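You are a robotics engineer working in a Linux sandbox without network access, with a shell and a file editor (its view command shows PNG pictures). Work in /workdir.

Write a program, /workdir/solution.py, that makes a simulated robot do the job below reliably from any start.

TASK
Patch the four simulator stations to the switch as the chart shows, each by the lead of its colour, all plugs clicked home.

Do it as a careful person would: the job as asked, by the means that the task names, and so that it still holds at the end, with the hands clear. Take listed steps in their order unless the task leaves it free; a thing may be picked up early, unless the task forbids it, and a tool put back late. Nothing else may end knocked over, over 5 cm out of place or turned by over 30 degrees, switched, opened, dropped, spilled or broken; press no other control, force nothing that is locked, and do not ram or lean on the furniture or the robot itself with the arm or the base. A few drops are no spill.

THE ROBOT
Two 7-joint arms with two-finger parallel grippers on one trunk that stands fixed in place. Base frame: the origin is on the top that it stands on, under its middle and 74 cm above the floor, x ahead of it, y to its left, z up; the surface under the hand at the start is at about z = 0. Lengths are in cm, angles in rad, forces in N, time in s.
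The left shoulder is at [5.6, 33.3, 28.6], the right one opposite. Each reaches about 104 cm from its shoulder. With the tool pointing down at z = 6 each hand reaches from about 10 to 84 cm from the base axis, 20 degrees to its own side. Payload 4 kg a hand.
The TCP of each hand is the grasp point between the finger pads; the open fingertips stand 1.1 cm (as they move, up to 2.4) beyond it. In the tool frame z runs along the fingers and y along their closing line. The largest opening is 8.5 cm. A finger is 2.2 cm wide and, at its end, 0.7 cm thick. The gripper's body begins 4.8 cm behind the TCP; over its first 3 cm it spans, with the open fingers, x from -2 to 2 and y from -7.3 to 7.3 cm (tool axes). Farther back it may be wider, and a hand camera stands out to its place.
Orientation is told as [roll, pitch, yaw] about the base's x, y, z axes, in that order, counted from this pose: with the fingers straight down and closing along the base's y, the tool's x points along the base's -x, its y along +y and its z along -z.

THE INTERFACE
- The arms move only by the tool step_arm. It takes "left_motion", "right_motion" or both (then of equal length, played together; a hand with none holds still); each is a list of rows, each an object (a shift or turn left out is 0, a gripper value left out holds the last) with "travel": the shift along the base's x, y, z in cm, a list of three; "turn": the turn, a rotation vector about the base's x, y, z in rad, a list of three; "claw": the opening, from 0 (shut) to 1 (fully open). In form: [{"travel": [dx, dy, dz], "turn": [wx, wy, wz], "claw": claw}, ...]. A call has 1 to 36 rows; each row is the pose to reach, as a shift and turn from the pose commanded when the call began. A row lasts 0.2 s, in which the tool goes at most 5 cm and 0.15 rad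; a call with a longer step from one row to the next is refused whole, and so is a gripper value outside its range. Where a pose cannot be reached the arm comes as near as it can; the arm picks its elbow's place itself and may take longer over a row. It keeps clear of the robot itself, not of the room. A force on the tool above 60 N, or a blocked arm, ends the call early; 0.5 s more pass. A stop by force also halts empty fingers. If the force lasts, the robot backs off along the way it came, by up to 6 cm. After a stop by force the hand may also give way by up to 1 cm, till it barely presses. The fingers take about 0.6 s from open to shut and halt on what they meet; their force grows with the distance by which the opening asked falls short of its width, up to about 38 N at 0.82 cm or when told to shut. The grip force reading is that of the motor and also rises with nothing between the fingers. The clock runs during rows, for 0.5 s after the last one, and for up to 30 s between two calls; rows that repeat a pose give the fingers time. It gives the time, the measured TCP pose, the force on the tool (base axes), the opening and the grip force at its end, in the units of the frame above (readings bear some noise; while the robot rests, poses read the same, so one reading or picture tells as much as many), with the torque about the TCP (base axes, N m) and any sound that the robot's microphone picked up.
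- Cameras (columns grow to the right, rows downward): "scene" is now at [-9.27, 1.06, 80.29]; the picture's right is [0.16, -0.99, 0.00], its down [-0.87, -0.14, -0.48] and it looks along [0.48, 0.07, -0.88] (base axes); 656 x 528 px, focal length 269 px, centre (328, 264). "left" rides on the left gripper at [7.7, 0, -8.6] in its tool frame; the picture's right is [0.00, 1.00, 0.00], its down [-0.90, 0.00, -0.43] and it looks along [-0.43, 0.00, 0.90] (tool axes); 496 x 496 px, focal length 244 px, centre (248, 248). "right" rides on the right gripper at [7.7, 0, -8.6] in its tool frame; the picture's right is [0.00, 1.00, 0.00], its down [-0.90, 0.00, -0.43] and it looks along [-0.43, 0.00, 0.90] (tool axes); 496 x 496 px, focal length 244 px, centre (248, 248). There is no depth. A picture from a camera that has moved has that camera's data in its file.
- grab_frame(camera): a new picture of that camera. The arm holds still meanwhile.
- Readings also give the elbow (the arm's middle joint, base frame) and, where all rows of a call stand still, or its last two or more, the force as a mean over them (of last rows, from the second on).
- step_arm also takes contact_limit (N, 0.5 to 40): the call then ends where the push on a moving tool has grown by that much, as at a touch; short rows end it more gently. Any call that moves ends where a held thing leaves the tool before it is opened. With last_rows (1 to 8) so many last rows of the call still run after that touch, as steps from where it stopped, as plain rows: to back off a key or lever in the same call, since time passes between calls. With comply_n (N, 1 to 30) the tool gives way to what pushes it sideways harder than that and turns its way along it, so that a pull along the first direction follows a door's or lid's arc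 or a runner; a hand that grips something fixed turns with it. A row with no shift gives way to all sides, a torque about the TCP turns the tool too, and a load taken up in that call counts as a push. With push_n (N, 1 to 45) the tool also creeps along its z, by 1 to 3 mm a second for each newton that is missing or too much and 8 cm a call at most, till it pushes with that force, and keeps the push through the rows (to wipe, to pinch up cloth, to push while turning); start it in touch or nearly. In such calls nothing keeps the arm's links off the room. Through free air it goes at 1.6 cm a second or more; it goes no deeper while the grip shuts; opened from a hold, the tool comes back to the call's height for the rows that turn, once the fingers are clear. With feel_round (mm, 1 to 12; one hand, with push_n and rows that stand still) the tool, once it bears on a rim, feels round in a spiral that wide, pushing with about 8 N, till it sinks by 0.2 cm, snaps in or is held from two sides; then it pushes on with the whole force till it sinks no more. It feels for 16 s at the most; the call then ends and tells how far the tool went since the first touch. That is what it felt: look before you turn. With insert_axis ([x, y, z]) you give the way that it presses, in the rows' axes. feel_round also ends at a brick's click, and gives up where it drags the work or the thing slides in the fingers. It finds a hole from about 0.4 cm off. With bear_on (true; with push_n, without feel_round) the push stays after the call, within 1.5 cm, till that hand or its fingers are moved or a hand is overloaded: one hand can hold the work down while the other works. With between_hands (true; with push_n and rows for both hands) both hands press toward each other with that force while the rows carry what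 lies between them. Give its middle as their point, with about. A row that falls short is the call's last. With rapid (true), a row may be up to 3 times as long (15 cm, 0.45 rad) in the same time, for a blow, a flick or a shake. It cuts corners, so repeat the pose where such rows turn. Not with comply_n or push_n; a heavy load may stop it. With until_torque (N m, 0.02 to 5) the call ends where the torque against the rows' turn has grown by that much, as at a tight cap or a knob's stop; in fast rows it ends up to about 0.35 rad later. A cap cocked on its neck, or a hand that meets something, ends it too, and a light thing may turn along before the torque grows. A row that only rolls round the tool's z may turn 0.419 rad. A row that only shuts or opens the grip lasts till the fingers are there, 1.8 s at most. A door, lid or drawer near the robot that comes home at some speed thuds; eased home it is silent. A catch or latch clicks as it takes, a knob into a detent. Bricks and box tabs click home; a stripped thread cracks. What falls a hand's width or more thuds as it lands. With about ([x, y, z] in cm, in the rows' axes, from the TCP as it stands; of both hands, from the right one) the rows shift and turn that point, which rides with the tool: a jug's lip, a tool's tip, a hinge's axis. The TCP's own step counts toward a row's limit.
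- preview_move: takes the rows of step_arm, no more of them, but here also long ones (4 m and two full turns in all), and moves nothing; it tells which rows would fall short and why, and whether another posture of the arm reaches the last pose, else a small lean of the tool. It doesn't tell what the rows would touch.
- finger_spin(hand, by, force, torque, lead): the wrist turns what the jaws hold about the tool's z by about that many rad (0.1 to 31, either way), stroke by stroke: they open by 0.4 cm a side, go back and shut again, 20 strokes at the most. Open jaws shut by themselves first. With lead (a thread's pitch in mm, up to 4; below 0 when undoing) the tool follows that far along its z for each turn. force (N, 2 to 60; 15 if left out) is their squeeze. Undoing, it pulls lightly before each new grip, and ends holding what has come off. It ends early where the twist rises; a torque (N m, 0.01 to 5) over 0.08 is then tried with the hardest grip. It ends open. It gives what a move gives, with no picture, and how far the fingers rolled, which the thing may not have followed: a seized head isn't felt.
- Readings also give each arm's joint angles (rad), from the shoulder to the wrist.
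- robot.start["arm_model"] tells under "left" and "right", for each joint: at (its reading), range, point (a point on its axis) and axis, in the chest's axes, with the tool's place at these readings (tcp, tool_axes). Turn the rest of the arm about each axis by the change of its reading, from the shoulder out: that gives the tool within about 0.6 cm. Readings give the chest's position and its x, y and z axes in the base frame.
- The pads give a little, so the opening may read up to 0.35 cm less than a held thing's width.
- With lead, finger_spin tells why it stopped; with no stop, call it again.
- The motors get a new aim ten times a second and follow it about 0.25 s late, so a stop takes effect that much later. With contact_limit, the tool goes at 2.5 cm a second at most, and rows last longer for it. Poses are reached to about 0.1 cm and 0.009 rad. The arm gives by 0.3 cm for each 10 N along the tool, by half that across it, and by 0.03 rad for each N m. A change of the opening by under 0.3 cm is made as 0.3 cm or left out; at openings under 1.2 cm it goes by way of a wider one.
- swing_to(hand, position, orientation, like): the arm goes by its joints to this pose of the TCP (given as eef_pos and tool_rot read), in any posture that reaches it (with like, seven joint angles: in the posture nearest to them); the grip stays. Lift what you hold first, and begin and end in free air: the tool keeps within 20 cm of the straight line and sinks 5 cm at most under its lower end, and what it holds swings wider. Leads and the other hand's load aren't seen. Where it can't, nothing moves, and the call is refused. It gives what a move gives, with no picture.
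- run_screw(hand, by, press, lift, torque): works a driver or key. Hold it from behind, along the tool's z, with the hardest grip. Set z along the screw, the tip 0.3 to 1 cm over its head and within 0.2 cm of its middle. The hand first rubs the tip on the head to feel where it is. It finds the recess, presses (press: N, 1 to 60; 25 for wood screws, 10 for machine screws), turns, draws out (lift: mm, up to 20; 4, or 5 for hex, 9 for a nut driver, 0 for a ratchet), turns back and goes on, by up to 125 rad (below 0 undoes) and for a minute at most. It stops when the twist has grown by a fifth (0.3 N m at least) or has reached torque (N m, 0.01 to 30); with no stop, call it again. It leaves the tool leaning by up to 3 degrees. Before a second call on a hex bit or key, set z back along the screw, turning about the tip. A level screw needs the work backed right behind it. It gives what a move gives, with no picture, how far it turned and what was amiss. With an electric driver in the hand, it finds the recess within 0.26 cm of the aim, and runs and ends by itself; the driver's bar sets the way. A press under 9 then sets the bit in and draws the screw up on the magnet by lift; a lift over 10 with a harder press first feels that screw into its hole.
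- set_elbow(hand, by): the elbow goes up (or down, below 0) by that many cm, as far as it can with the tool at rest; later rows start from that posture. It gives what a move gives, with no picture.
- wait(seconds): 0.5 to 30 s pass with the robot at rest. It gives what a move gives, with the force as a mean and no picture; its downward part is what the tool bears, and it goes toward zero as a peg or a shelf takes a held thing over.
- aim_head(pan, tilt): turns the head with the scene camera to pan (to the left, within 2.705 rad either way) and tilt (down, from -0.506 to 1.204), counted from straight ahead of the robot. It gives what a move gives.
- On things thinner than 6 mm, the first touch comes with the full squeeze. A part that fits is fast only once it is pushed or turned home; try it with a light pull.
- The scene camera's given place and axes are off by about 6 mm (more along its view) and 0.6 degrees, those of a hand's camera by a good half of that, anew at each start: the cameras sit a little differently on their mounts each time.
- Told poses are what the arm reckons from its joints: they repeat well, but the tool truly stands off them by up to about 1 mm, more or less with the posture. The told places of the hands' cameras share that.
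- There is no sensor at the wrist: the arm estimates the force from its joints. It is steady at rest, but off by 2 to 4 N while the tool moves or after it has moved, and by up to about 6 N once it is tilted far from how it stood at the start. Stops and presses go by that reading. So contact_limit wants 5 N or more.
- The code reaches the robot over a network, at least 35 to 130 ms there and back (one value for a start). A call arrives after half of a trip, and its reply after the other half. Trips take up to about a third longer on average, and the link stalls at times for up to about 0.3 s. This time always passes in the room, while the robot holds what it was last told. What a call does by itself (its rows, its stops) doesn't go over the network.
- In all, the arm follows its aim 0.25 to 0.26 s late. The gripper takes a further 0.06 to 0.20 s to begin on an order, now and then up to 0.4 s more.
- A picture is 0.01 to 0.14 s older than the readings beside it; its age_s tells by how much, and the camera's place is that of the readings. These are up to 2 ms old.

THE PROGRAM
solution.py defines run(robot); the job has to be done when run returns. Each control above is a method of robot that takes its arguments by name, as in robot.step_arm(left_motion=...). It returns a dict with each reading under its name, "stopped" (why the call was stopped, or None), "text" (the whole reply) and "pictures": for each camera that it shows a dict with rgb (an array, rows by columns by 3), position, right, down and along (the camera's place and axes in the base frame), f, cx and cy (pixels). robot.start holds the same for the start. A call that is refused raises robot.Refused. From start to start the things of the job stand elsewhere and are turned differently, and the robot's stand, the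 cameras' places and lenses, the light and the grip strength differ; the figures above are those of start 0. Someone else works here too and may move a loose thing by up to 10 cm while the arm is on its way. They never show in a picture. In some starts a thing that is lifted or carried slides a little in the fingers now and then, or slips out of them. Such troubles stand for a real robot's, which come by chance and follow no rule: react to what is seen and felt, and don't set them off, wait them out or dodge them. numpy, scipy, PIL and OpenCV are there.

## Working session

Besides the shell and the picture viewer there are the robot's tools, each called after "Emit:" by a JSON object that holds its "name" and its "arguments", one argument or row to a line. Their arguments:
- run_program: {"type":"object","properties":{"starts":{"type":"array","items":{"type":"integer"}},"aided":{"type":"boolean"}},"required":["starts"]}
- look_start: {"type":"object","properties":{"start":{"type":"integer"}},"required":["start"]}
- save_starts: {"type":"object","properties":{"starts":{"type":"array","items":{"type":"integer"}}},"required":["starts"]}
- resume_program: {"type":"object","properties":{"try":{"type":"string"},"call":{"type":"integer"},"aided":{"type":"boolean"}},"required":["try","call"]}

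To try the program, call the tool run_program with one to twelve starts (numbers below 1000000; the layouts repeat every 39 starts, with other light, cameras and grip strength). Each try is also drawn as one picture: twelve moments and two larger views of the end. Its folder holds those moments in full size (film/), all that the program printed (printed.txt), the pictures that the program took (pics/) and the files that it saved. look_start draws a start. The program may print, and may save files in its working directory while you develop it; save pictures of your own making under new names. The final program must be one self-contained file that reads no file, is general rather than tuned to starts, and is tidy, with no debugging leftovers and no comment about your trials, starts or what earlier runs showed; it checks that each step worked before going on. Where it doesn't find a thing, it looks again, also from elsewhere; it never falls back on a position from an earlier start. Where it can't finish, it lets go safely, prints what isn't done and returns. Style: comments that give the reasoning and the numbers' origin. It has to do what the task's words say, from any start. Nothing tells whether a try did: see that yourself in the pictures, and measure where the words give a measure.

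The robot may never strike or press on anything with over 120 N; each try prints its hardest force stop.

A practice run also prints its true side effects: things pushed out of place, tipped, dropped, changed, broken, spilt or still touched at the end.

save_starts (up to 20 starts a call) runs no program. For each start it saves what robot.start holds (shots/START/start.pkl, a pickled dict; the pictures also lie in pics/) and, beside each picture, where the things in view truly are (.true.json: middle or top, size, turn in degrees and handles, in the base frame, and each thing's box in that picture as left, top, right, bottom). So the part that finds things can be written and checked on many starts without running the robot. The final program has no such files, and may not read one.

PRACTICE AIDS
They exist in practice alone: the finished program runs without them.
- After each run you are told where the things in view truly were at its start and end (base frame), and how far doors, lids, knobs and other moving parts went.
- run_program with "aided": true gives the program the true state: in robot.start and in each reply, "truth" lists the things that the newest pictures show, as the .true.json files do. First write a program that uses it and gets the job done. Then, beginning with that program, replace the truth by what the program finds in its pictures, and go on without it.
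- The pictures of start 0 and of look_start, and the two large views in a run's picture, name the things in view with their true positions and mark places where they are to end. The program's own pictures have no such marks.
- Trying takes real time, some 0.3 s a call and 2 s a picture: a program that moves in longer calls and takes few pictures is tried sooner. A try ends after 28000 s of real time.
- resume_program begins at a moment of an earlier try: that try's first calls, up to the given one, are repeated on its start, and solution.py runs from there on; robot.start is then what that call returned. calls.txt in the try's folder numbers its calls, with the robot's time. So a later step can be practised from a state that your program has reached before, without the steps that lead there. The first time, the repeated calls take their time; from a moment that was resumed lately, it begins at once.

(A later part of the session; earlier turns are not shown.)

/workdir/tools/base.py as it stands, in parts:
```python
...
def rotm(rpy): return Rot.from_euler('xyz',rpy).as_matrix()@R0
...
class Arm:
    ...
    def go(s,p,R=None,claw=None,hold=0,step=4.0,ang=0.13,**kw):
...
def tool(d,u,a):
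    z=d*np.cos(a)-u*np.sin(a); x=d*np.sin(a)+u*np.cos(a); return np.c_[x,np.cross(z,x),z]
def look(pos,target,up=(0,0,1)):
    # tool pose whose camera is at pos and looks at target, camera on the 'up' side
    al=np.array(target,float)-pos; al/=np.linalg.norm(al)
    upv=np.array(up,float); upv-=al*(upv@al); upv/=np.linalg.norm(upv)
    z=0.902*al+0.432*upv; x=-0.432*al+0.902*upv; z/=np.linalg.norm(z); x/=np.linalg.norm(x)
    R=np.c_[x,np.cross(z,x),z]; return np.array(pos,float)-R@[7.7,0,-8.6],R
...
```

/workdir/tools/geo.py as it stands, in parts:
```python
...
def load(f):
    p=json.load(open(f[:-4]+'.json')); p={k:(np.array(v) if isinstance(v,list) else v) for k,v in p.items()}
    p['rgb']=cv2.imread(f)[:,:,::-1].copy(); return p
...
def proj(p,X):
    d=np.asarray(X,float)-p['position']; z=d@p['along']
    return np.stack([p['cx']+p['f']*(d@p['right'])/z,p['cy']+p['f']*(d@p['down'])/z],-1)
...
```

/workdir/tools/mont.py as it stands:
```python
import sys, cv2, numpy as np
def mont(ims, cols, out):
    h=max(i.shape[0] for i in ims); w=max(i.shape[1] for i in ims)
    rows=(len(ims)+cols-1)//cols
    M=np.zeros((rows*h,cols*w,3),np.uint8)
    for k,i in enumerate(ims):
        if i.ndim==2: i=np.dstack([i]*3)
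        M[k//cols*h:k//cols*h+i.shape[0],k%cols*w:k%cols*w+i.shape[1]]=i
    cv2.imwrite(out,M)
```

Emit:
{"name": "run_program", "arguments": {
  "starts": [0],
  "aided": true
}}

```text
start 0: the program ran to its end; ended at 49 s after 26 calls; force stops 1, the hardest at 60 N; side effects: kit brush tipped; kit brush was pushed out of place; kit cloth is still touched; picture: runs/004_start0/film.png
truly, at the start (base frame, cm): red patch lead middle [33.3, 26.4, 0.3]; red network plug middle [29.9, 13.2, 0.7], turned 175.0 degrees; red network plug middle [34.1, 12.8, 0.7], turned 175.0 degrees; yellow patch lead middle [32.8, -15.8, 0.4]; yellow network plug middle [30.2, -2.3, 0.7], turned 4.0 degrees; yellow network plug middle [34.4, -2.3, 0.7], turned 1.0 degrees; green patch lead middle [21.4, 25.9, 0.3]; green network plug middle [21.4, 12.2, 0.7], turned -171.0 degrees; green network plug middle [25.6, 12.9, 0.7], turned -171.0 degrees; purple patch lead middle [31.2, -10.3, 0.4]; purple network plug middle [26.6, 2.7, 0.7], turned 9.0 degrees; purple network plug middle [30.6, 3.3, 0.7], turned 9.0 degrees; patch chart middle [60.4, 8.4, 13.3], turned -92.0 degrees
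truly, at the end (base frame, cm): red patch lead middle [33.3, 26.4, 0.3]; red network plug middle [29.9, 13.2, 0.7], turned 175.0 degrees; red network plug middle [34.1, 12.8, 0.7], turned 175.0 degrees; yellow patch lead middle [32.8, -15.8, 0.4]; yellow network plug middle [30.2, -2.3, 0.7], turned 4.0 degrees; yellow network plug middle [34.4, -2.3, 0.7], turned 1.0 degrees; green patch lead middle [21.4, 25.9, 0.3]; green network plug middle [21.4, 12.2, 0.7], turned -171.0 degrees; green network plug middle [25.6, 12.9, 0.7], turned -171.0 degrees; purple patch lead middle [31.2, -10.3, 0.4]; purple network plug middle [26.6, 2.7, 0.7], turned 9.0 degrees; purple network plug middle [30.6, 3.3, 0.7], turned 9.0 degrees; patch chart middle [60.4, 8.4, 13.3], turned -92.0 degrees; orange cloth middle [38.3, -43.0, 1.8], its own corners [[34.3, -40.3, 2.1], [35.8, -42.7, 0.1], [32.7, -46.3, 3.1], [42.1, -32.9, 0.1]], 25% lying open
23, 15.26, 5.42] [-0.01, 1.042, 1.475] F [0.7, 1.6, 1.0] w 2.81 q [-0.977, 1.377, -1.004, 2.243, 0.216, 0.328, 1.773] stopped in row 2 (left hand): the force on the tool changed by as much as was asked; the commanded pose now lies on the row's line, as far along as the tool got []
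left -> [34.32 15.27  2.35] [34.04, 15.24, 5.13] [-0.039, 1.04, 1.454] F [1.1, 0.5, 0.1] w 2.39 q [-0.981, 1.384, -0.997, 2.255, 0.23, 0.307, 1.782] stopped in row 2 (left hand): the force on the tool passed its limit at 60 N (the readings are from after the stop); the commanded pose is now the measured one []
left -> [34.32 15.27 12.35] [34.28, 15.28, 12.3] [0.014, 1.051, 1.489] F [0.7, -0.3, -0.9] w 2.37 q [-1.025, 1.244, -1.164, 2.255, 0.126, 0.442, 1.682] None []
right -> [ 37.51 -13.79   8.83] [34.41, -9.53, 10.19] [3.082, 1.377, 1.346] F [-3.2, 1.6, -1.5] w 8.51 q [-0.937, 1.782, -0.635, 2.192, 2.11, -0.764, 0.258] stopped in row 4 (right hand): the arm was blocked; the commanded pose is now the measured one []
left -> [39.98  3.6  16.88] [39.94, 3.64, 16.81] [0.007, -0.513, 0.003] F [-1.2, 1.1, -0.4] w 2.37 q [0.513, 0.45, -0.653, 2.066, 1.127, 0.819, 1.194] None []
left -> [39.98  3.6  10.88] [39.95, 3.63, 10.81] [0.009, -0.513, 0.003] F [0.8, 0.4, 0.2] w 2.37 q [0.6, 0.579, -0.555, 2.131, 1.358, 0.756, 0.93] None []
left -> [39.98  3.6  10.48] [39.97, 3.62, 10.37] [0.007, -0.513, 0.003] F [-0.6, 0.4, 0.2] w 2.37 q [0.604, 0.59, -0.548, 2.135, 1.375, 0.752, 0.913] None []
clock: 48.8
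left_eef_pos: [39.94, 3.64, 8.81]
left_tool_rot: [0.007, -0.525, -0.014]
left_force: [0.2, 0.8, 9.7]
left_mean force: [-0.34, 0.48, 6.77]
left_ft_torque: [0.29, 0.11, 0.2]
left_gripper_width: 2.37
left_grip_force: 0.1
left_joint angles: [0.634, 0.623, -0.513, 2.162, 1.475, 0.735, 0.817]
left_elbow: [26.0, 19.09, 62.9]
right_eef_pos: [34.42, -9.52, 10.18]
right_tool_rot: [3.08, 1.375, 1.344]
right_force: [-3.1, 1.6, -1.6]
right_mean force: [-3.0, 1.62, -1.62]
right_ft_torque: [0.02, 0.08, -0.48]
right_gripper_width: 8.51
right_grip_force: 0.0
right_joint angles: [-0.935, 1.782, -0.635, 2.19, 2.11, -0.764, 0.26]
right_elbow: [29.91, -66.61, 20.13]
left joints allow a turn about the tool's z of: [2.269, -6.283]
the left tool went since the first touch: [-0.03, 0.0, 0.0]
chest position: [0.01, 0.01, 28.58]
chest axes: [[1.0, 0.0, 0.0001], [0.0, 1.0, 0.0], [-0.0001, 0.0, 1.0]]
head pan, tilt: [0.155, 1.066]
hardest press of base, trunk or arm so far: 48 N
stops so far: 3, the hardest at 60 N None
```

```bash
cd /workdir; head -8 runs/004_start0/printed.txt; python3 -c "
import sys,glob; sys.path.insert(0,'tools')
from mont import *
f=sorted(glob.glob('runs/004_start0/pics/*.png'))[3:]
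print(f)
mont([cv2.imread(x)[:496,:496] if 'scene' not in x else cv2.imread(x)[:496,80:576] for x in f[:8]],4,'v/a.png')
"
```

```text
tcp [34.31601211 15.26902968  2.35262794] inhand [-3.52885683e-02 -7.90540719e-15  3.34413430e+00]
right -> [ 38 -20  30] [37.93, -19.99, 30.01] [0.002, 0.0, -0.002] F [-0.2, -1.1, -0.5] w 8.51 q [0.176, 0.115, -0.232, 1.763, 0.026, 1.264, 2.726] None []
right -> [30.3  -2.79  9.43] [30.58, -3.29, 9.82] [2.653, 1.477, 0.878] F [-2.8, 0.5, -1.4] w 8.51 q [-0.974, 2.035, -0.784, 2.388, 1.456, -0.349, 1.038] stopped in row 18 (right hand): the arm was blocked (upper arm on something outside); the commanded pose is now the measured one []
left -> [36 25 22] [36.06, 25.0, 22.0] [0.0, 0.004, 1.499] F [-0.3, 0.5, 0.6] w 2.81 q [-0.606, 0.241, -1.016, 2.018, 0.239, 1.007, 1.115] None []
left -> [34.32 15.27  6.35] [34.31, 15.2, 6.39] [-0.009, 1.047, 1.478] F [0.5, 0.0, 0.9] w 2.81 q [-0.983, 1.361, -1.025, 2.246, 0.199, 0.342, 1.768] None []
left -> [34.32 15.27  2.35] [34.23, 15.26, 5.42] [-0.01, 1.042, 1.475] F [0.7, 1.6, 1.0] w 2.81 q [-0.977, 1.377, -1.004, 2.243, 0.216, 0.328, 1.773] stopped in row 2 (left hand): the force on the tool changed by as much as was asked; the commanded pose now lies on the row's line, as far along as the tool got []
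left -> [34.32 15.27  2.35] [34.04, 15.24, 5.13] [-0.039, 1.04, 1.454] F [1.1, 0.5, 0.1] w 2.39 q [-0.981, 1.384, -0.997, 2.255, 0.23, 0.307, 1.782] stopped in row 2 (left hand): the force on the tool passed its limit at 60 N (the readings are from after the stop); the commanded pose is now the measured one []
left -> [34.32 15.27 12.35] [34.28, 15.28, 12.3] [0.014, 1.051, 1.489] F [0.7, -0.3, -0.9] w 2.37 q [-1.025, 1.244, -1.164, 2.255, 0.126, 0.442, 1.682] None []
['runs/004_start0/pics/007_left.png', 'runs/004_start0/pics/008_right.png', 'runs/004_start0/pics/010_left.png', 'runs/004_start0/pics/012_left.png', 'runs/004_start0/pics/013_right.png', 'runs/004_start0/pics/015_left.png', 'runs/004_start0/pics/016_scene.png', 'runs/004_start0/pics/020_left.png', 'runs/004_start0/pics/021_right.png', 'runs/004_start0/pics/022_scene.png', 'runs/004_start0/pics/024_left.png', 'runs/004_start0/pics/025_right.png', 'runs/004_start0/pics/029_left.png', 'runs/004_start0/pics/030_right.png']
```

View /workdir/v/a.png

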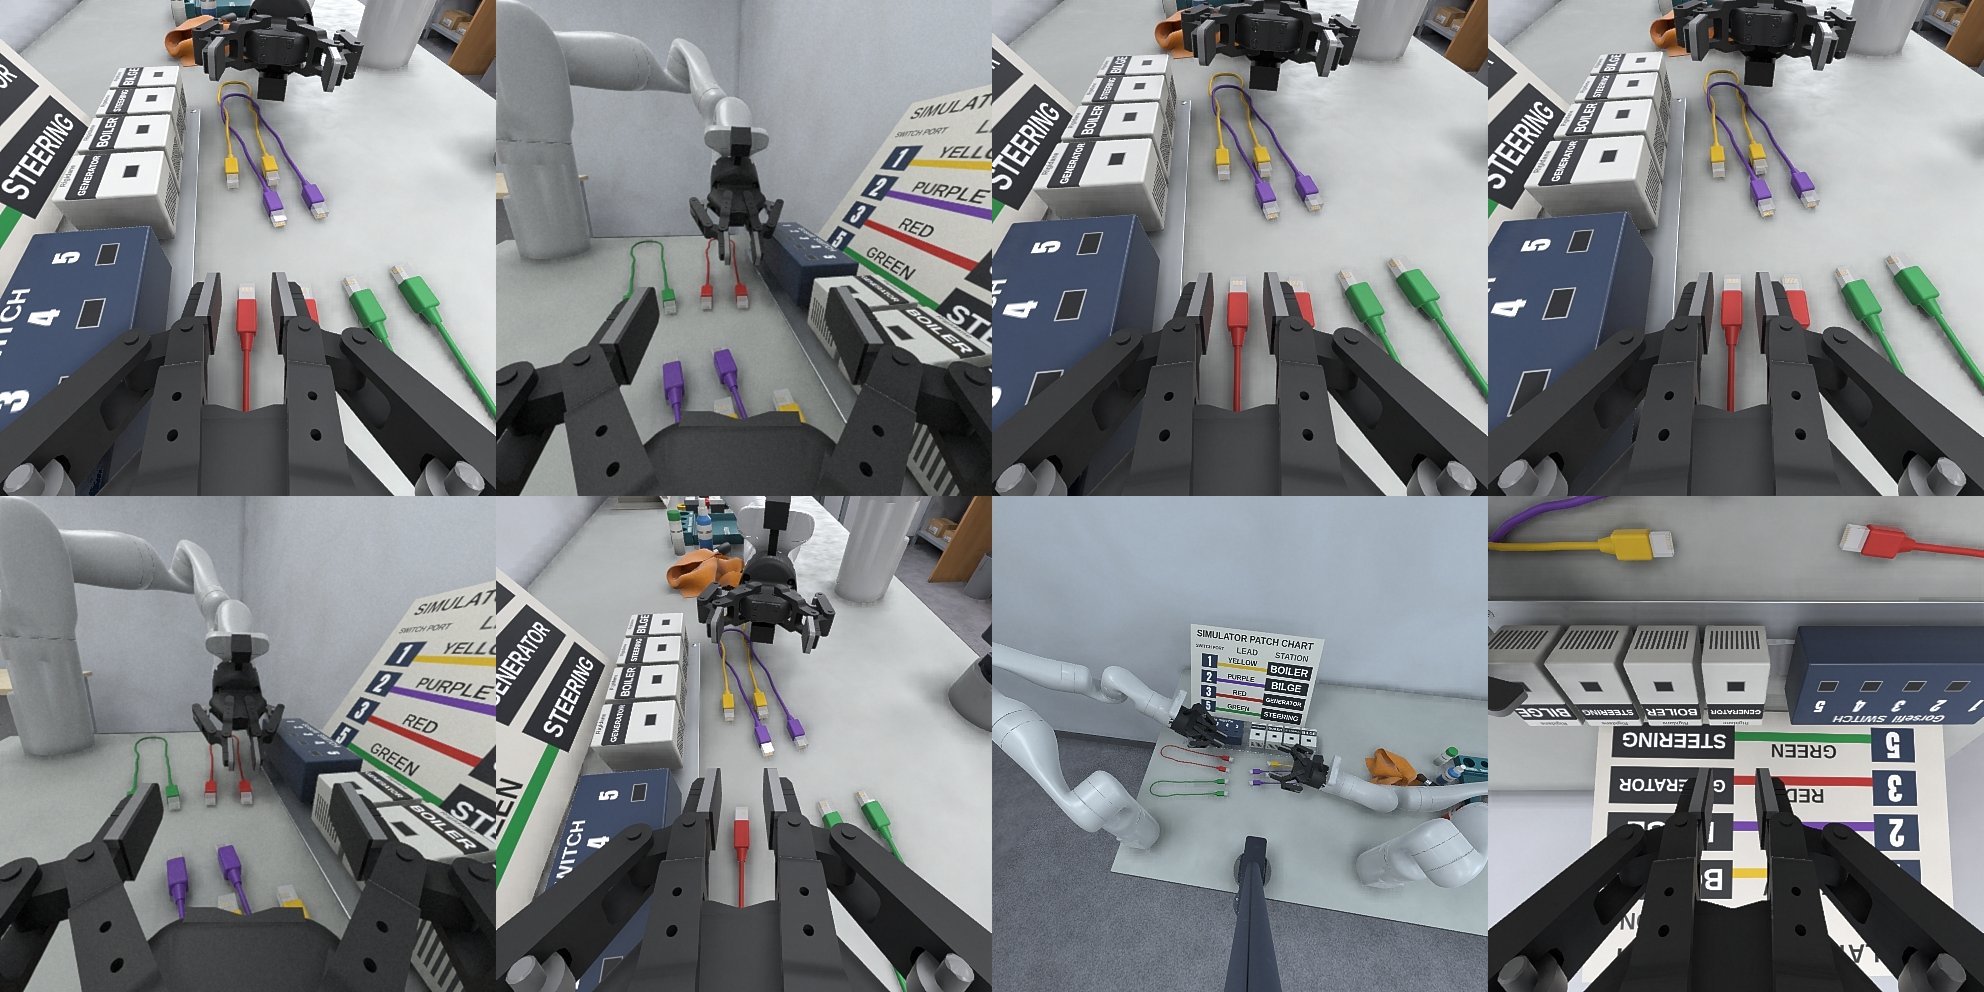

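```bash
cd /workdir; cat tools/base.py > solution.py; cat >> solution.py <<'E'
def run(robot):
    L=Arm(robot,'left'); R=Arm(robot,'right')
    def snap(*cs):
        for c in cs: o=robot.grab_frame(camera=c)
        return o
    L.go([40,22,30],rotm([0,0,0]),claw=0.17)
    R.go(*look(np.array([38,-4,42.]),[38,22,35],up=(0,0.3,1))); snap('right','left')
    L.go([40,22,30],rotm([0,0,1.57]),claw=0.33); snap('right')
    L.go([40,22,30],rotm([0,0,0]))
    L.go([40,22,30],rotm([0,0,-1.57])); snap('right')
    L.go([40,22,30],rotm([0,0,0]))
    L.go([24,6,16],rotm([0,0.7,0])); snap('left')
    L.go([22,4,10],rotm([0,0.7,0])); snap('left')
    L.go([30,4,25],rotm([0,1.1,0])); snap('left')
E
```

```text
(no output)
```

Emit:
{"name": "run_program", "arguments": {
  "starts": [0],
  "aided": true
}}

```text
start 0: the program ran to its end; ended at 25 s after 16 calls; force stops 0; side effects: none; picture: runs/005_start0/film.png
truly, at the start (base frame, cm): red patch lead middle [33.3, 26.4, 0.3]; red network plug middle [29.9, 13.2, 0.7], turned 175.0 degrees; red network plug middle [34.1, 12.8, 0.7], turned 175.0 degrees; yellow patch lead middle [32.8, -15.8, 0.4]; yellow network plug middle [30.2, -2.3, 0.7], turned 4.0 degrees; yellow network plug middle [34.4, -2.3, 0.7], turned 1.0 degrees; green patch lead middle [21.4, 25.9, 0.3]; green network plug middle [21.4, 12.2, 0.7], turned -171.0 degrees; green network plug middle [25.6, 12.9, 0.7], turned -171.0 degrees; purple patch lead middle [31.2, -10.3, 0.4]; purple network plug middle [26.6, 2.7, 0.7], turned 9.0 degrees; purple network plug middle [30.6, 3.3, 0.7], turned 9.0 degrees; patch chart middle [60.4, 8.4, 13.3], turned -92.0 degrees
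truly, at the end (base frame, cm): red patch lead middle [33.3, 26.4, 0.3]; red network plug middle [29.9, 13.2, 0.7], turned 175.0 degrees; red network plug middle [34.1, 12.8, 0.7], turned 175.0 degrees; yellow patch lead middle [32.8, -15.8, 0.4]; yellow network plug middle [30.2, -2.3, 0.7], turned 4.0 degrees; yellow network plug middle [34.4, -2.3, 0.7], turned 1.0 degrees; green patch lead middle [21.4, 25.9, 0.3]; green network plug middle [21.4, 12.2, 0.7], turned -171.0 degrees; green network plug middle [25.6, 12.9, 0.7], turned -171.0 degrees; purple patch lead middle [31.2, -10.3, 0.4]; purple network plug middle [26.6, 2.7, 0.7], turned 9.0 degrees; purple network plug middle [30.6, 3.3, 0.7], turned 9.0 degrees; patch chart middle [60.4, 8.4, 13.3], turned -92.0 degrees
left -> [40 22 30] [39.95, 21.98, 30.0] [0.0, 0.0, 0.0] F [0.2, 1.1, 0.6] w 1.4 q [-0.674, 0.45, -1.414, 1.709, 0.454, 1.377, 2.325] None []
right -> [38.    5.86 36.  ] [37.99, 5.88, 35.98] [3.136, 1.384, 1.564] F [-4.3, 1.7, 0.1] w 8.51 q [-0.138, 0.782, -0.548, 2.239, -1.805, 1.346, 3.046] None []
left -> [40 22 30] [39.97, 22.02, 29.97] [0.0, 0.0, 1.572] F [-0.9, -0.2, -2.0] w 2.81 q [-0.464, 0.246, -0.958, 1.714, 0.208, 1.29, 1.031] None []
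left -> [40 22 30] [39.99, 21.99, 29.99] [-0.005, -0.002, 0.0] F [-1.1, -0.7, 0.1] w 2.81 q [-0.679, 0.449, -1.41, 1.712, 0.449, 1.368, 2.334] None []
left -> [40 22 30] [39.87, 21.97, 29.87] [0.005, 0.0, -1.508] F [-0.7, -0.6, 0.3] w 2.81 q [-0.407, 1.161, -2.185, 1.724, 1.012, 2.049, 3.061] None []
left -> [40 22 30] [39.87, 21.94, 29.89] [0.004, -0.002, 0.07] F [-0.1, -0.1, -1.5] w 2.81 q [-0.639, 0.754, -1.761, 1.714, 0.74, 1.597, 1.904] None []
left -> [24  6 16] [26.67, 8.78, 18.39] [0.039, 0.576, 0.079] F [-0.4, 2.7, -0.8] w 2.81 q [-0.159, 1.068, -1.456, 1.74, 0.504, 1.45, 1.658] None []
left -> [22  4 10] [25.66, 7.8, 15.32] [0.047, 0.574, 0.08] F [-0.1, -0.7, 0.3] w 2.81 q [0.115, 0.714, -0.763, 1.789, 0.059, 1.21, 2.203] None []
left -> [30  4 25] [25.99, 7.73, 15.95] [0.045, 0.59, 0.079] F [-0.5, -0.4, -1.1] w 2.81 q [0.106, 0.719, -0.768, 1.766, 0.051, 1.243, 2.21] None []
```

```bash
cd /workdir; d=$(ls -d runs/*|tail -1); cat $d/printed.txt | head -12; python3 -c "
import sys,glob; sys.path.insert(0,'tools')
from mont import *; from geo import *
f=sorted(glob.glob('$d/pics/*.png'))[3:]
ims=[]
for i in (0,2,3):
    p=load(f[i]); k=20
    xs=25+(np.arange(600)+.5)/k; zs=57-(np.arange(620)+.5)/k
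    X=np.stack([np.tile(xs,(620,1)),np.full((620,600),22.),np.tile(zs[:,None],(1,600))],-1)
    uv=proj(p,X).astype(np.float32)-.5
    im=cv2.remap(p['rgb'],uv[...,0],uv[...,1],cv2.INTER_CUBIC)[:,:,::-1]; im=(255*(im/255.)**.6).astype(np.uint8).copy()
    for x in range(0,600,100): cv2.line(im,(x,0),(x,620),(0,0,255) if x==300 else (0,200,0),1)
    for y in range(40,620,100): cv2.line(im,(0,y),(600,y),(0,0,255) if y==540 else (0,200,0),1)
    ims.append(im)
ims+=[cv2.imread(x) for x in f[4:]]
mont(ims,3,'v/a.png')
"
```

```text
left -> [40 22 30] [39.95, 21.98, 30.0] [0.0, 0.0, 0.0] F [0.2, 1.1, 0.6] w 1.4 q [-0.674, 0.45, -1.414, 1.709, 0.454, 1.377, 2.325] None []
right -> [38.    5.86 36.  ] [37.99, 5.88, 35.98] [3.136, 1.384, 1.564] F [-4.3, 1.7, 0.1] w 8.51 q [-0.138, 0.782, -0.548, 2.239, -1.805, 1.346, 3.046] None []
left -> [40 22 30] [39.97, 22.02, 29.97] [0.0, 0.0, 1.572] F [-0.9, -0.2, -2.0] w 2.81 q [-0.464, 0.246, -0.958, 1.714, 0.208, 1.29, 1.031] None []
left -> [40 22 30] [39.99, 21.99, 29.99] [-0.005, -0.002, 0.0] F [-1.1, -0.7, 0.1] w 2.81 q [-0.679, 0.449, -1.41, 1.712, 0.449, 1.368, 2.334] None []
left -> [40 22 30] [39.87, 21.97, 29.87] [0.005, 0.0, -1.508] F [-0.7, -0.6, 0.3] w 2.81 q [-0.407, 1.161, -2.185, 1.724, 1.012, 2.049, 3.061] None []
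left -> [40 22 30] [39.87, 21.94, 29.89] [0.004, -0.002, 0.07] F [-0.1, -0.1, -1.5] w 2.81 q [-0.639, 0.754, -1.761, 1.714, 0.74, 1.597, 1.904] None []
left -> [24  6 16] [26.67, 8.78, 18.39] [0.039, 0.576, 0.079] F [-0.4, 2.7, -0.8] w 2.81 q [-0.159, 1.068, -1.456, 1.74, 0.504, 1.45, 1.658] None []
left -> [22  4 10] [25.66, 7.8, 15.32] [0.047, 0.574, 0.08] F [-0.1, -0.7, 0.3] w 2.81 q [0.115, 0.714, -0.763, 1.789, 0.059, 1.21, 2.203] None []
left -> [30  4 25] [25.99, 7.73, 15.95] [0.045, 0.59, 0.079] F [-0.5, -0.4, -1.1] w 2.81 q [0.106, 0.719, -0.768, 1.766, 0.051, 1.243, 2.21] None []
```

View /workdir/v/a.png

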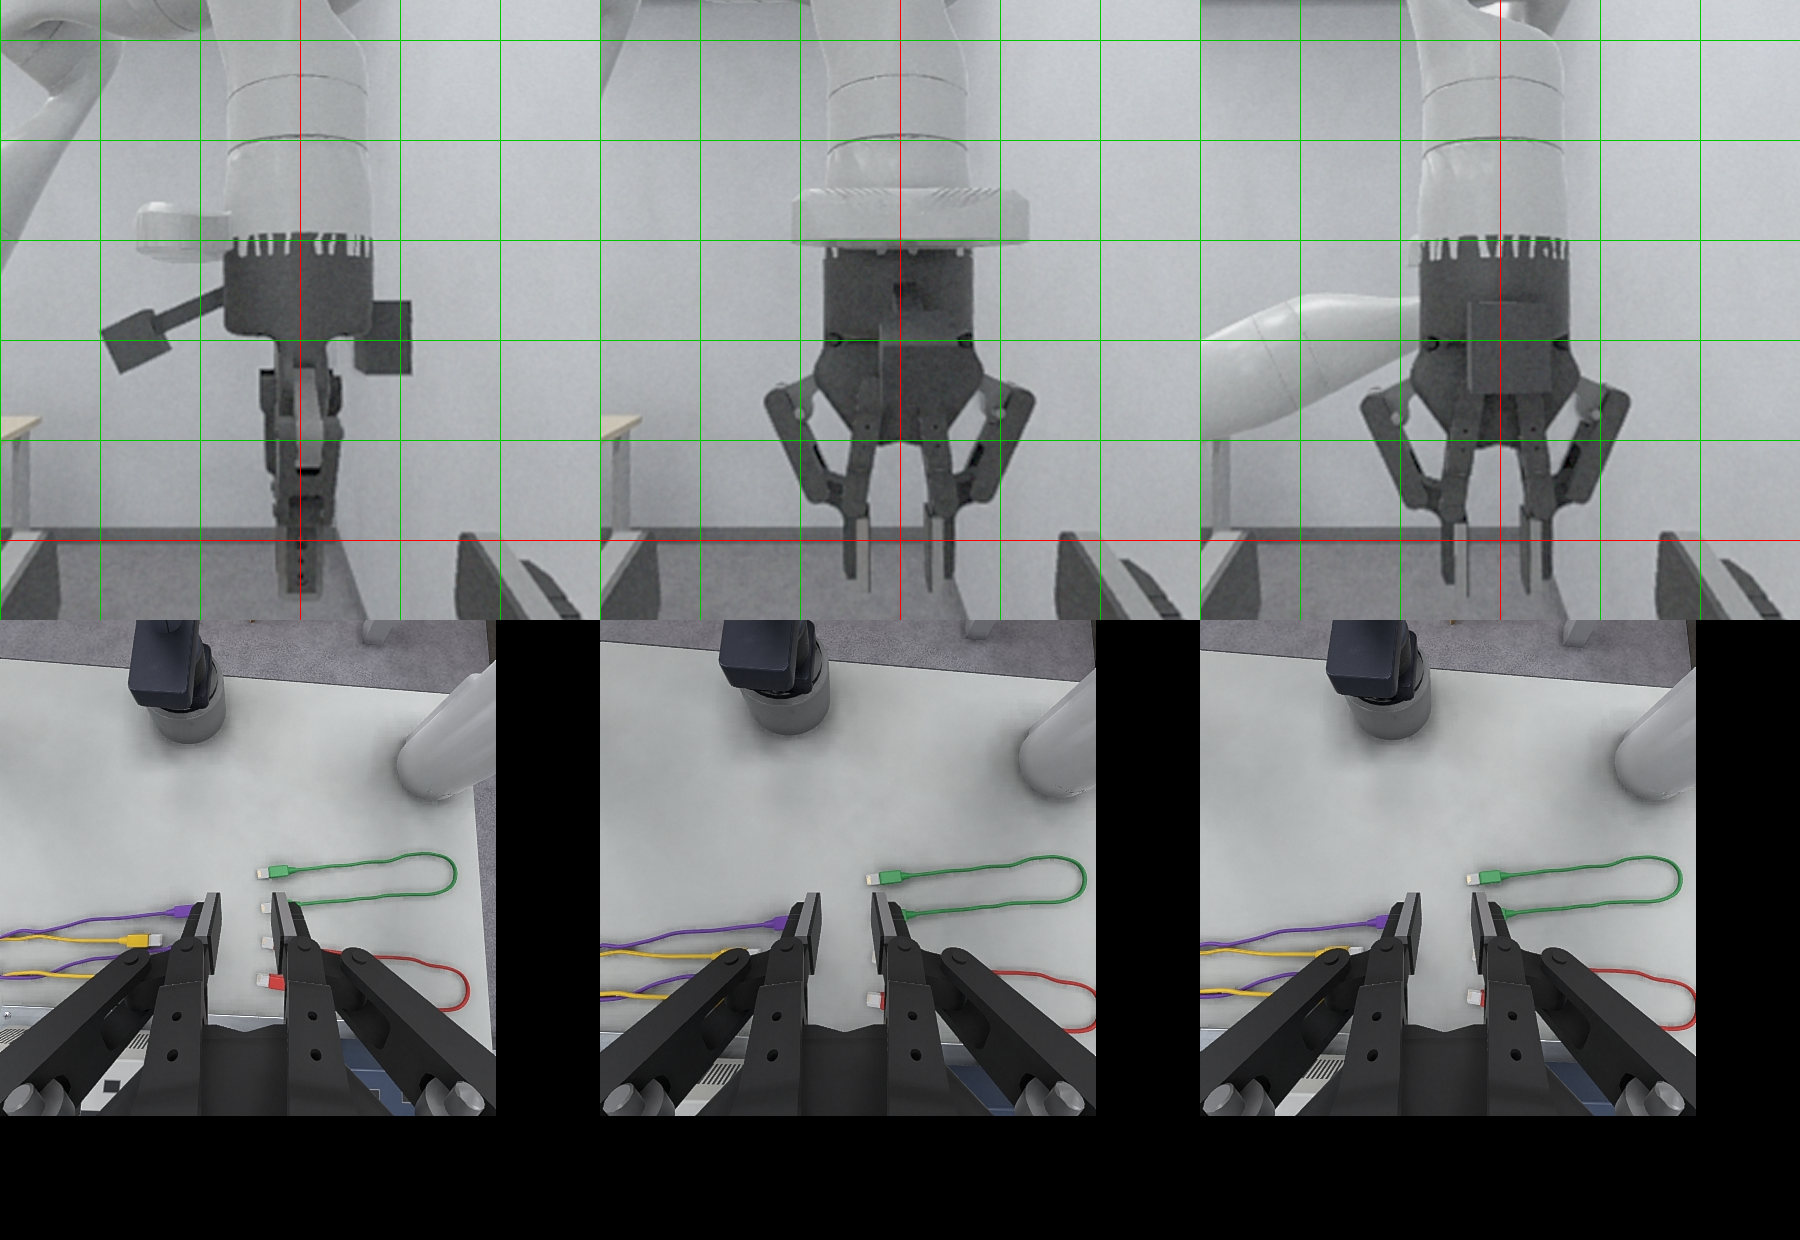

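```bash
cd /workdir; cat tools/base.py > solution.py; cat >> solution.py <<'E'
def run(robot):
    L=Arm(robot,'left'); R=Arm(robot,'right')
    def snap(*cs):
        for c in cs: o=robot.grab_frame(camera=c)
        return o
    a=np.radians(35); yaw=np.radians(175+90); d=np.array([np.cos(yaw),np.sin(yaw),0])
    front=np.array([29.9,13.2,0.65])+0.45*d
    Rg=tool(d,Z,a)
    low=front-1.5*d-0.45*Z
    tcp=low-2.4*Rg[:,2]+1.1*Rg[:,0]
    inhand=Rg.T@(front-tcp); print('tcp',tcp,'inhand',inhand)
    R.go([36,-16,28],rotm([0.5,0,0])); 
    L.go([36,25,22],rotm([0,0,1.5]),claw=0.33)
    L.go(tcp+4*Z,Rg); snap('left')
    L.go(tcp,Rg,step=1.5,contact_limit=10); 
    L.go(tcp,Rg,claw=0,hold=2); snap('left')
    L.go(tcp+10*Z,Rg); snap('left','scene')
    Ri=tool(-Z,np.array([-1.,0,0]),a)
    port=np.array([41.68,3.6,6.0])
    t=port-Ri@inhand
    R.go([38,-14,18],rotm([0.7,0,0])); 
    L.go(t+8*Z,Ri); snap('left','right','scene')
    L.go(t+2*Z,Ri,step=1.5); snap('left','right')
    o=L.go(t+1.6*Z,Ri); 
    o=robot.step_arm(left_motion=[dict(travel=[0,0,0])]*5,push_n=20,feel_round=4,insert_axis=[0,0,-1]); print(o['text'],o['stopped'])
    snap('left','right')
E
cat > tools/show.py <<'E'
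import sys,glob,os; sys.path.insert(0,'/workdir/tools')
from mont import *
d=sys.argv[1]
if d=='last': d=sorted(glob.glob('/workdir/runs/*'))[-1]
f=sorted(glob.glob(d+'/pics/*.png'))
sel=sys.argv[2] if len(sys.argv)>2 else '3:'
if ':' in sel: f=eval('f['+sel+']')
else: f=[x for x in f if int(os.path.basename(x).split('_')[0]) in eval('['+sel+']')]
cols=int(sys.argv[3]) if len(sys.argv)>3 else 4
k=float(sys.argv[4]) if len(sys.argv)>4 else 1
ims=[]
for x in f:
    im=cv2.imread(x)
    if 'scene' in x: im=cv2.resize(im[100:400,180:480],(496,496),interpolation=cv2.INTER_CUBIC)
    im=cv2.resize(im,None,fx=k,fy=k,interpolation=cv2.INTER_AREA)
    cv2.putText(im,os.path.basename(x)[:-4],(3,14),0,.5,(0,0,255),2); ims.append(im)
mont(ims,cols,'/workdir/v/a.png'); print(len(f))
E
```

```text
(no output)
```

Emit:
{"name": "run_program", "arguments": {
  "starts": [0],
  "aided": true
}}

```text
start 0: the program ran to its end; ended at 30 s after 22 calls; force stops 0; side effects: net lead red a is still touched; picture: runs/006_start0/film.png
truly, at the start (base frame, cm): red patch lead middle [33.3, 26.4, 0.3]; red network plug middle [29.9, 13.2, 0.7], turned 175.0 degrees; red network plug middle [34.1, 12.8, 0.7], turned 175.0 degrees; yellow patch lead middle [32.8, -15.8, 0.4]; yellow network plug middle [30.2, -2.3, 0.7], turned 4.0 degrees; yellow network plug middle [34.4, -2.3, 0.7], turned 1.0 degrees; green patch lead middle [21.4, 25.9, 0.3]; green network plug middle [21.4, 12.2, 0.7], turned -171.0 degrees; green network plug middle [25.6, 12.9, 0.7], turned -171.0 degrees; purple patch lead middle [31.2, -10.3, 0.4]; purple network plug middle [26.6, 2.7, 0.7], turned 9.0 degrees; purple network plug middle [30.6, 3.3, 0.7], turned 9.0 degrees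; patch chart middle [60.4, 8.4, 13.3], turned -92.0 degrees
truly, at the end (base frame, cm): red patch lead middle [44.5, 12.8, 9.6]; red network plug middle [41.7, 3.8, 6.8], turned 90.0 degrees; red network plug middle [32.9, 10.5, 1.5], turned 99.0 degrees; yellow patch lead middle [32.8, -15.8, 0.4]; yellow network plug middle [30.2, -2.3, 0.7], turned 4.0 degrees; yellow network plug middle [34.4, -2.3, 0.7], turned 1.0 degrees; green patch lead middle [21.4, 25.9, 0.3]; green network plug middle [21.4, 12.2, 0.7], turned -171.0 degrees; green network plug middle [25.6, 12.9, 0.7], turned -171.0 degrees; purple patch lead middle [31.2, -10.3, 0.4]; purple network plug middle [26.6, 2.7, 0.7], turned 9.0 degrees; purple network plug middle [30.6, 3.3, 0.7], turned 9.0 degrees; patch chart middle [60.4, 8.4, 13.3], turned -92.0 degrees; orange cloth middle [34.7, -40.3, 1.9], its own corners [[27.6, -34.1, 2.8], [32.4, -40.0, 0.1], [30.6, -46.3, 0.1], [41.6, -33.2, 0.1]], 27% lying open
1 q [-0.602, 0.239, -1.014, 2.018, 0.241, 1.011, 1.11] None []
left -> [30.11 15.58  6.48] [30.09, 15.58, 6.45] [0.002, 0.963, 1.483] F [0.7, -0.5, -0.5] w 2.81 q [-0.97, 1.26, -0.979, 2.395, 0.213, 0.211, 1.731] None []
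left -> [30.11 15.58  2.48] [30.09, 15.54, 2.41] [0.004, 0.962, 1.486] F [0.7, -0.5, -0.4] w 2.81 q [-0.935, 1.351, -0.88, 2.367, 0.278, 0.154, 1.772] None []
left -> [30.11 15.58  2.48] [30.12, 15.59, 2.5] [0.002, 0.962, 1.484] F [1.1, 0.1, 0.7] w 1.4 q [-0.935, 1.349, -0.881, 2.367, 0.278, 0.154, 1.77] None []
left -> [30.11 15.58 12.48] [30.03, 15.55, 12.44] [0.004, 0.96, 1.485] F [0.6, 0.4, -1.0] w 1.4 q [-1.04, 1.126, -1.162, 2.405, 0.136, 0.328, 1.632] None []
right -> [ 38 -14  18] [38.0, -13.91, 17.95] [0.703, 0.0, 0.0] F [-0.5, -2.6, -1.3] w 8.51 q [-0.867, 0.754, -1.257, 2.18, 0.052, 0.497, 2.882] None []
left -> [39.85  3.6  16.84] [39.85, 3.53, 16.87] [0.002, -0.611, 0.002] F [-0.4, 1.9, -1.7] w 1.4 q [0.67, 0.431, -0.52, 2.133, 1.26, 0.801, 1.007] None []
left -> [39.85  3.6  10.84] [39.78, 3.61, 10.81] [0.002, -0.611, -0.005] F [-0.2, 0.6, 0.4] w 1.4 q [0.735, 0.578, -0.45, 2.197, 1.511, 0.77, 0.717] None []
left -> [39.85  3.6  10.44] [39.82, 3.58, 10.51] [0.002, -0.611, -0.005] F [0.1, 0.6, 0.7] w 1.4 q [0.737, 0.586, -0.447, 2.199, 1.525, 0.77, 0.703] None []
clock: 29.3
left_eef_pos: [39.83, 3.92, 9.1]
left_tool_rot: [-0.014, -0.642, 0.006]
left_force: [0.9, 1.1, 0.5]
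left_mean force: [-1.42, 0.65, 8.9]
left_ft_torque: [0.03, 0.14, 0.07]
left_gripper_width: 1.4
left_grip_force: 37.6
left_joint angles: [0.764, 0.63, -0.428, 2.243, 1.656, 0.798, 0.541]
left_elbow: [24.21, 16.42, 62.71]
right_eef_pos: [38.0, -13.94, 17.97]
right_tool_rot: [0.7, -0.004, -0.004]
right_force: [-0.4, -2.5, -1.0]
right_mean force: [-0.35, -2.48, -1.02]
right_ft_torque: [0.28, 0.01, 0.1]
right_gripper_width: 8.51
right_grip_force: 0.0
right_joint angles: [-0.867, 0.749, -1.257, 2.182, 0.052, 0.494, 2.88]
right_elbow: [23.51, -55.11, 59.8]
left joints allow a turn about the tool's z of: [2.443, -3.491]
the left tool went since the first touch: [0.0, 0.34, -1.37]
chest position: [0.01, 0.01, 28.58]
chest axes: [[1.0, 0.0, 0.0], [0.0, 1.0, 0.0], [0.0, 0.0, 1.0]]
head pan, tilt: [0.155, 1.066]
heard: snap
stopped in row 5 (left hand): it sank and bears again, or is held from two sides; the commanded pose is now the measured one stopped in row 5 (left hand): it sank and bears again, or is held from two sides; the commanded pose is now the measured one
```

```bash
cd /workdir; python3 tools/show.py last 3: 4 0.9
```

```text
11
```

View /workdir/v/a.png

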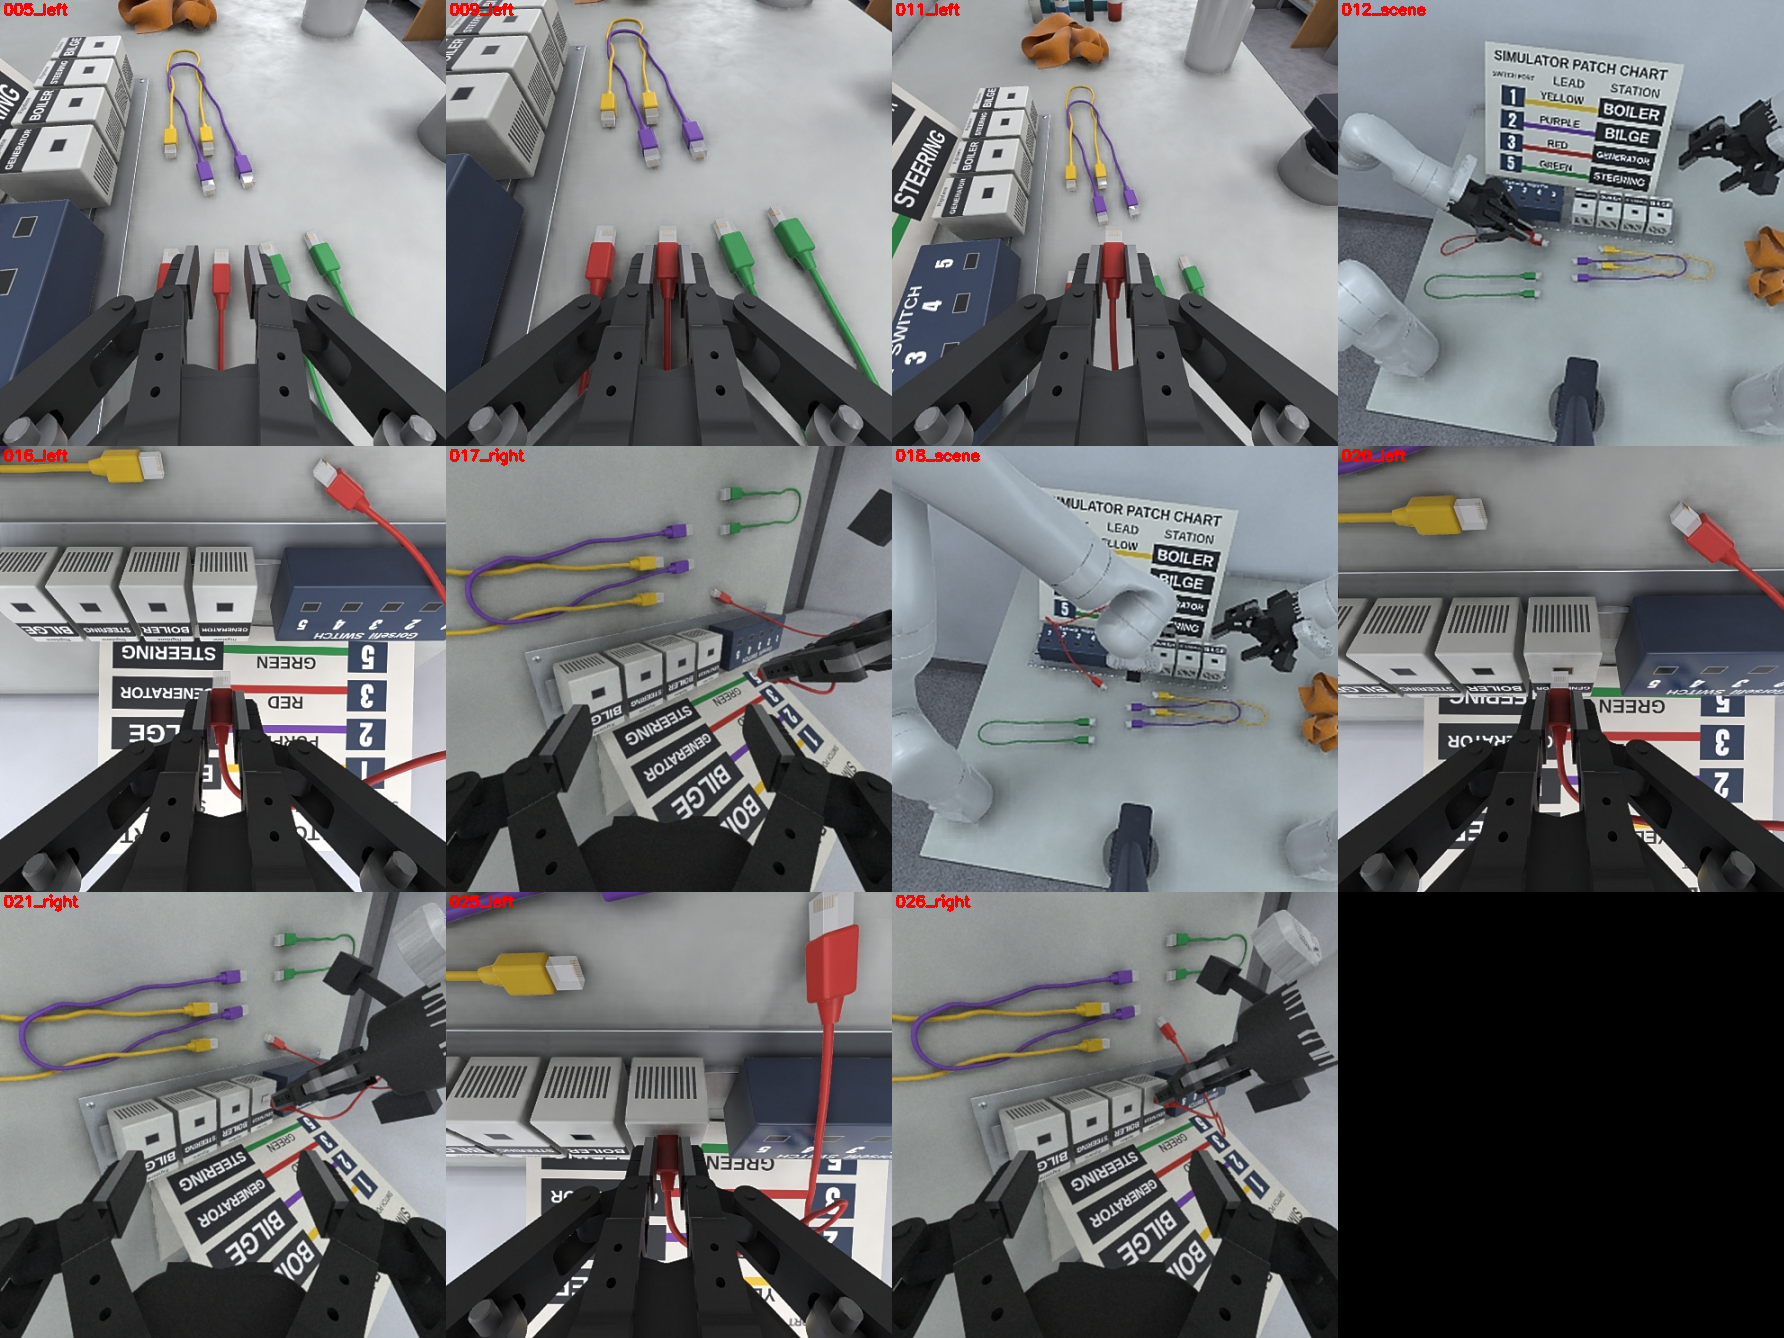

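```bash
cd /workdir; cat tools/base.py > solution.py; cat >> solution.py <<'E'
def run(robot):
    L=Arm(robot,'left'); R=Arm(robot,'right')
    def snap(*cs):
        for c in cs: o=robot.grab_frame(camera=c)
        return o
    a=np.radians(25); yaw=np.radians(175+90); d=np.array([np.cos(yaw),np.sin(yaw),0])
    front=np.array([29.9,13.2,0.65])+0.45*d
    Rg=tool(d,Z,a)
    low=front-1.2*d-0.45*Z
    tcp=low-2.4*Rg[:,2]+1.1*Rg[:,0]
    inhand=Rg.T@(front-tcp); print('tcp',tcp,'inhand',inhand)
    R.go([36,-20,28],rotm([0.5,0,0])); 
    L.go([36,25,22],rotm([0,0,1.5]),claw=0.33)
    L.go(tcp+4*Z,Rg); 
    L.go(tcp,Rg,step=1.5,contact_limit=10); 
    L.go(tcp,Rg,claw=0,hold=2); snap('left')
    L.go(tcp+10*Z,Rg); 
    Ri=tool(-Z,np.array([1.,0,0]),a)
    port=np.array([41.7,3.8,6.1])
    t=port-Ri@inhand
    R.go([36,-18,18],rotm([0.7,0,0])); 
    L.go([34,8,19],tool(-Z,d,a)); snap('scene')
    L.go(t+8*Z,Ri); snap('left','right','scene')
    L.go(t+2*Z,Ri,step=1.5); snap('left','right')
    o=L.go(t+1.6*Z,Ri); 
    o=robot.step_arm(left_motion=[dict(travel=[0,0,0])]*5,push_n=20,feel_round=3,insert_axis=[0,0,-1]); print(o['text'][-420:],o['left_eef_pos'])
    L.p=np.array(o['left_eef_pos']); L.R=rotm(o['left_tool_rot'])
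    snap('left','right')
    L.go(L.p,claw=0.3,hold=2)
    L.go(L.p-10*L.R[:,2]); snap('left','right','scene')
    L.go([36,28,32],rotm([0,0,2.5])); snap('right','scene')
E
```

```text
(no output)
```

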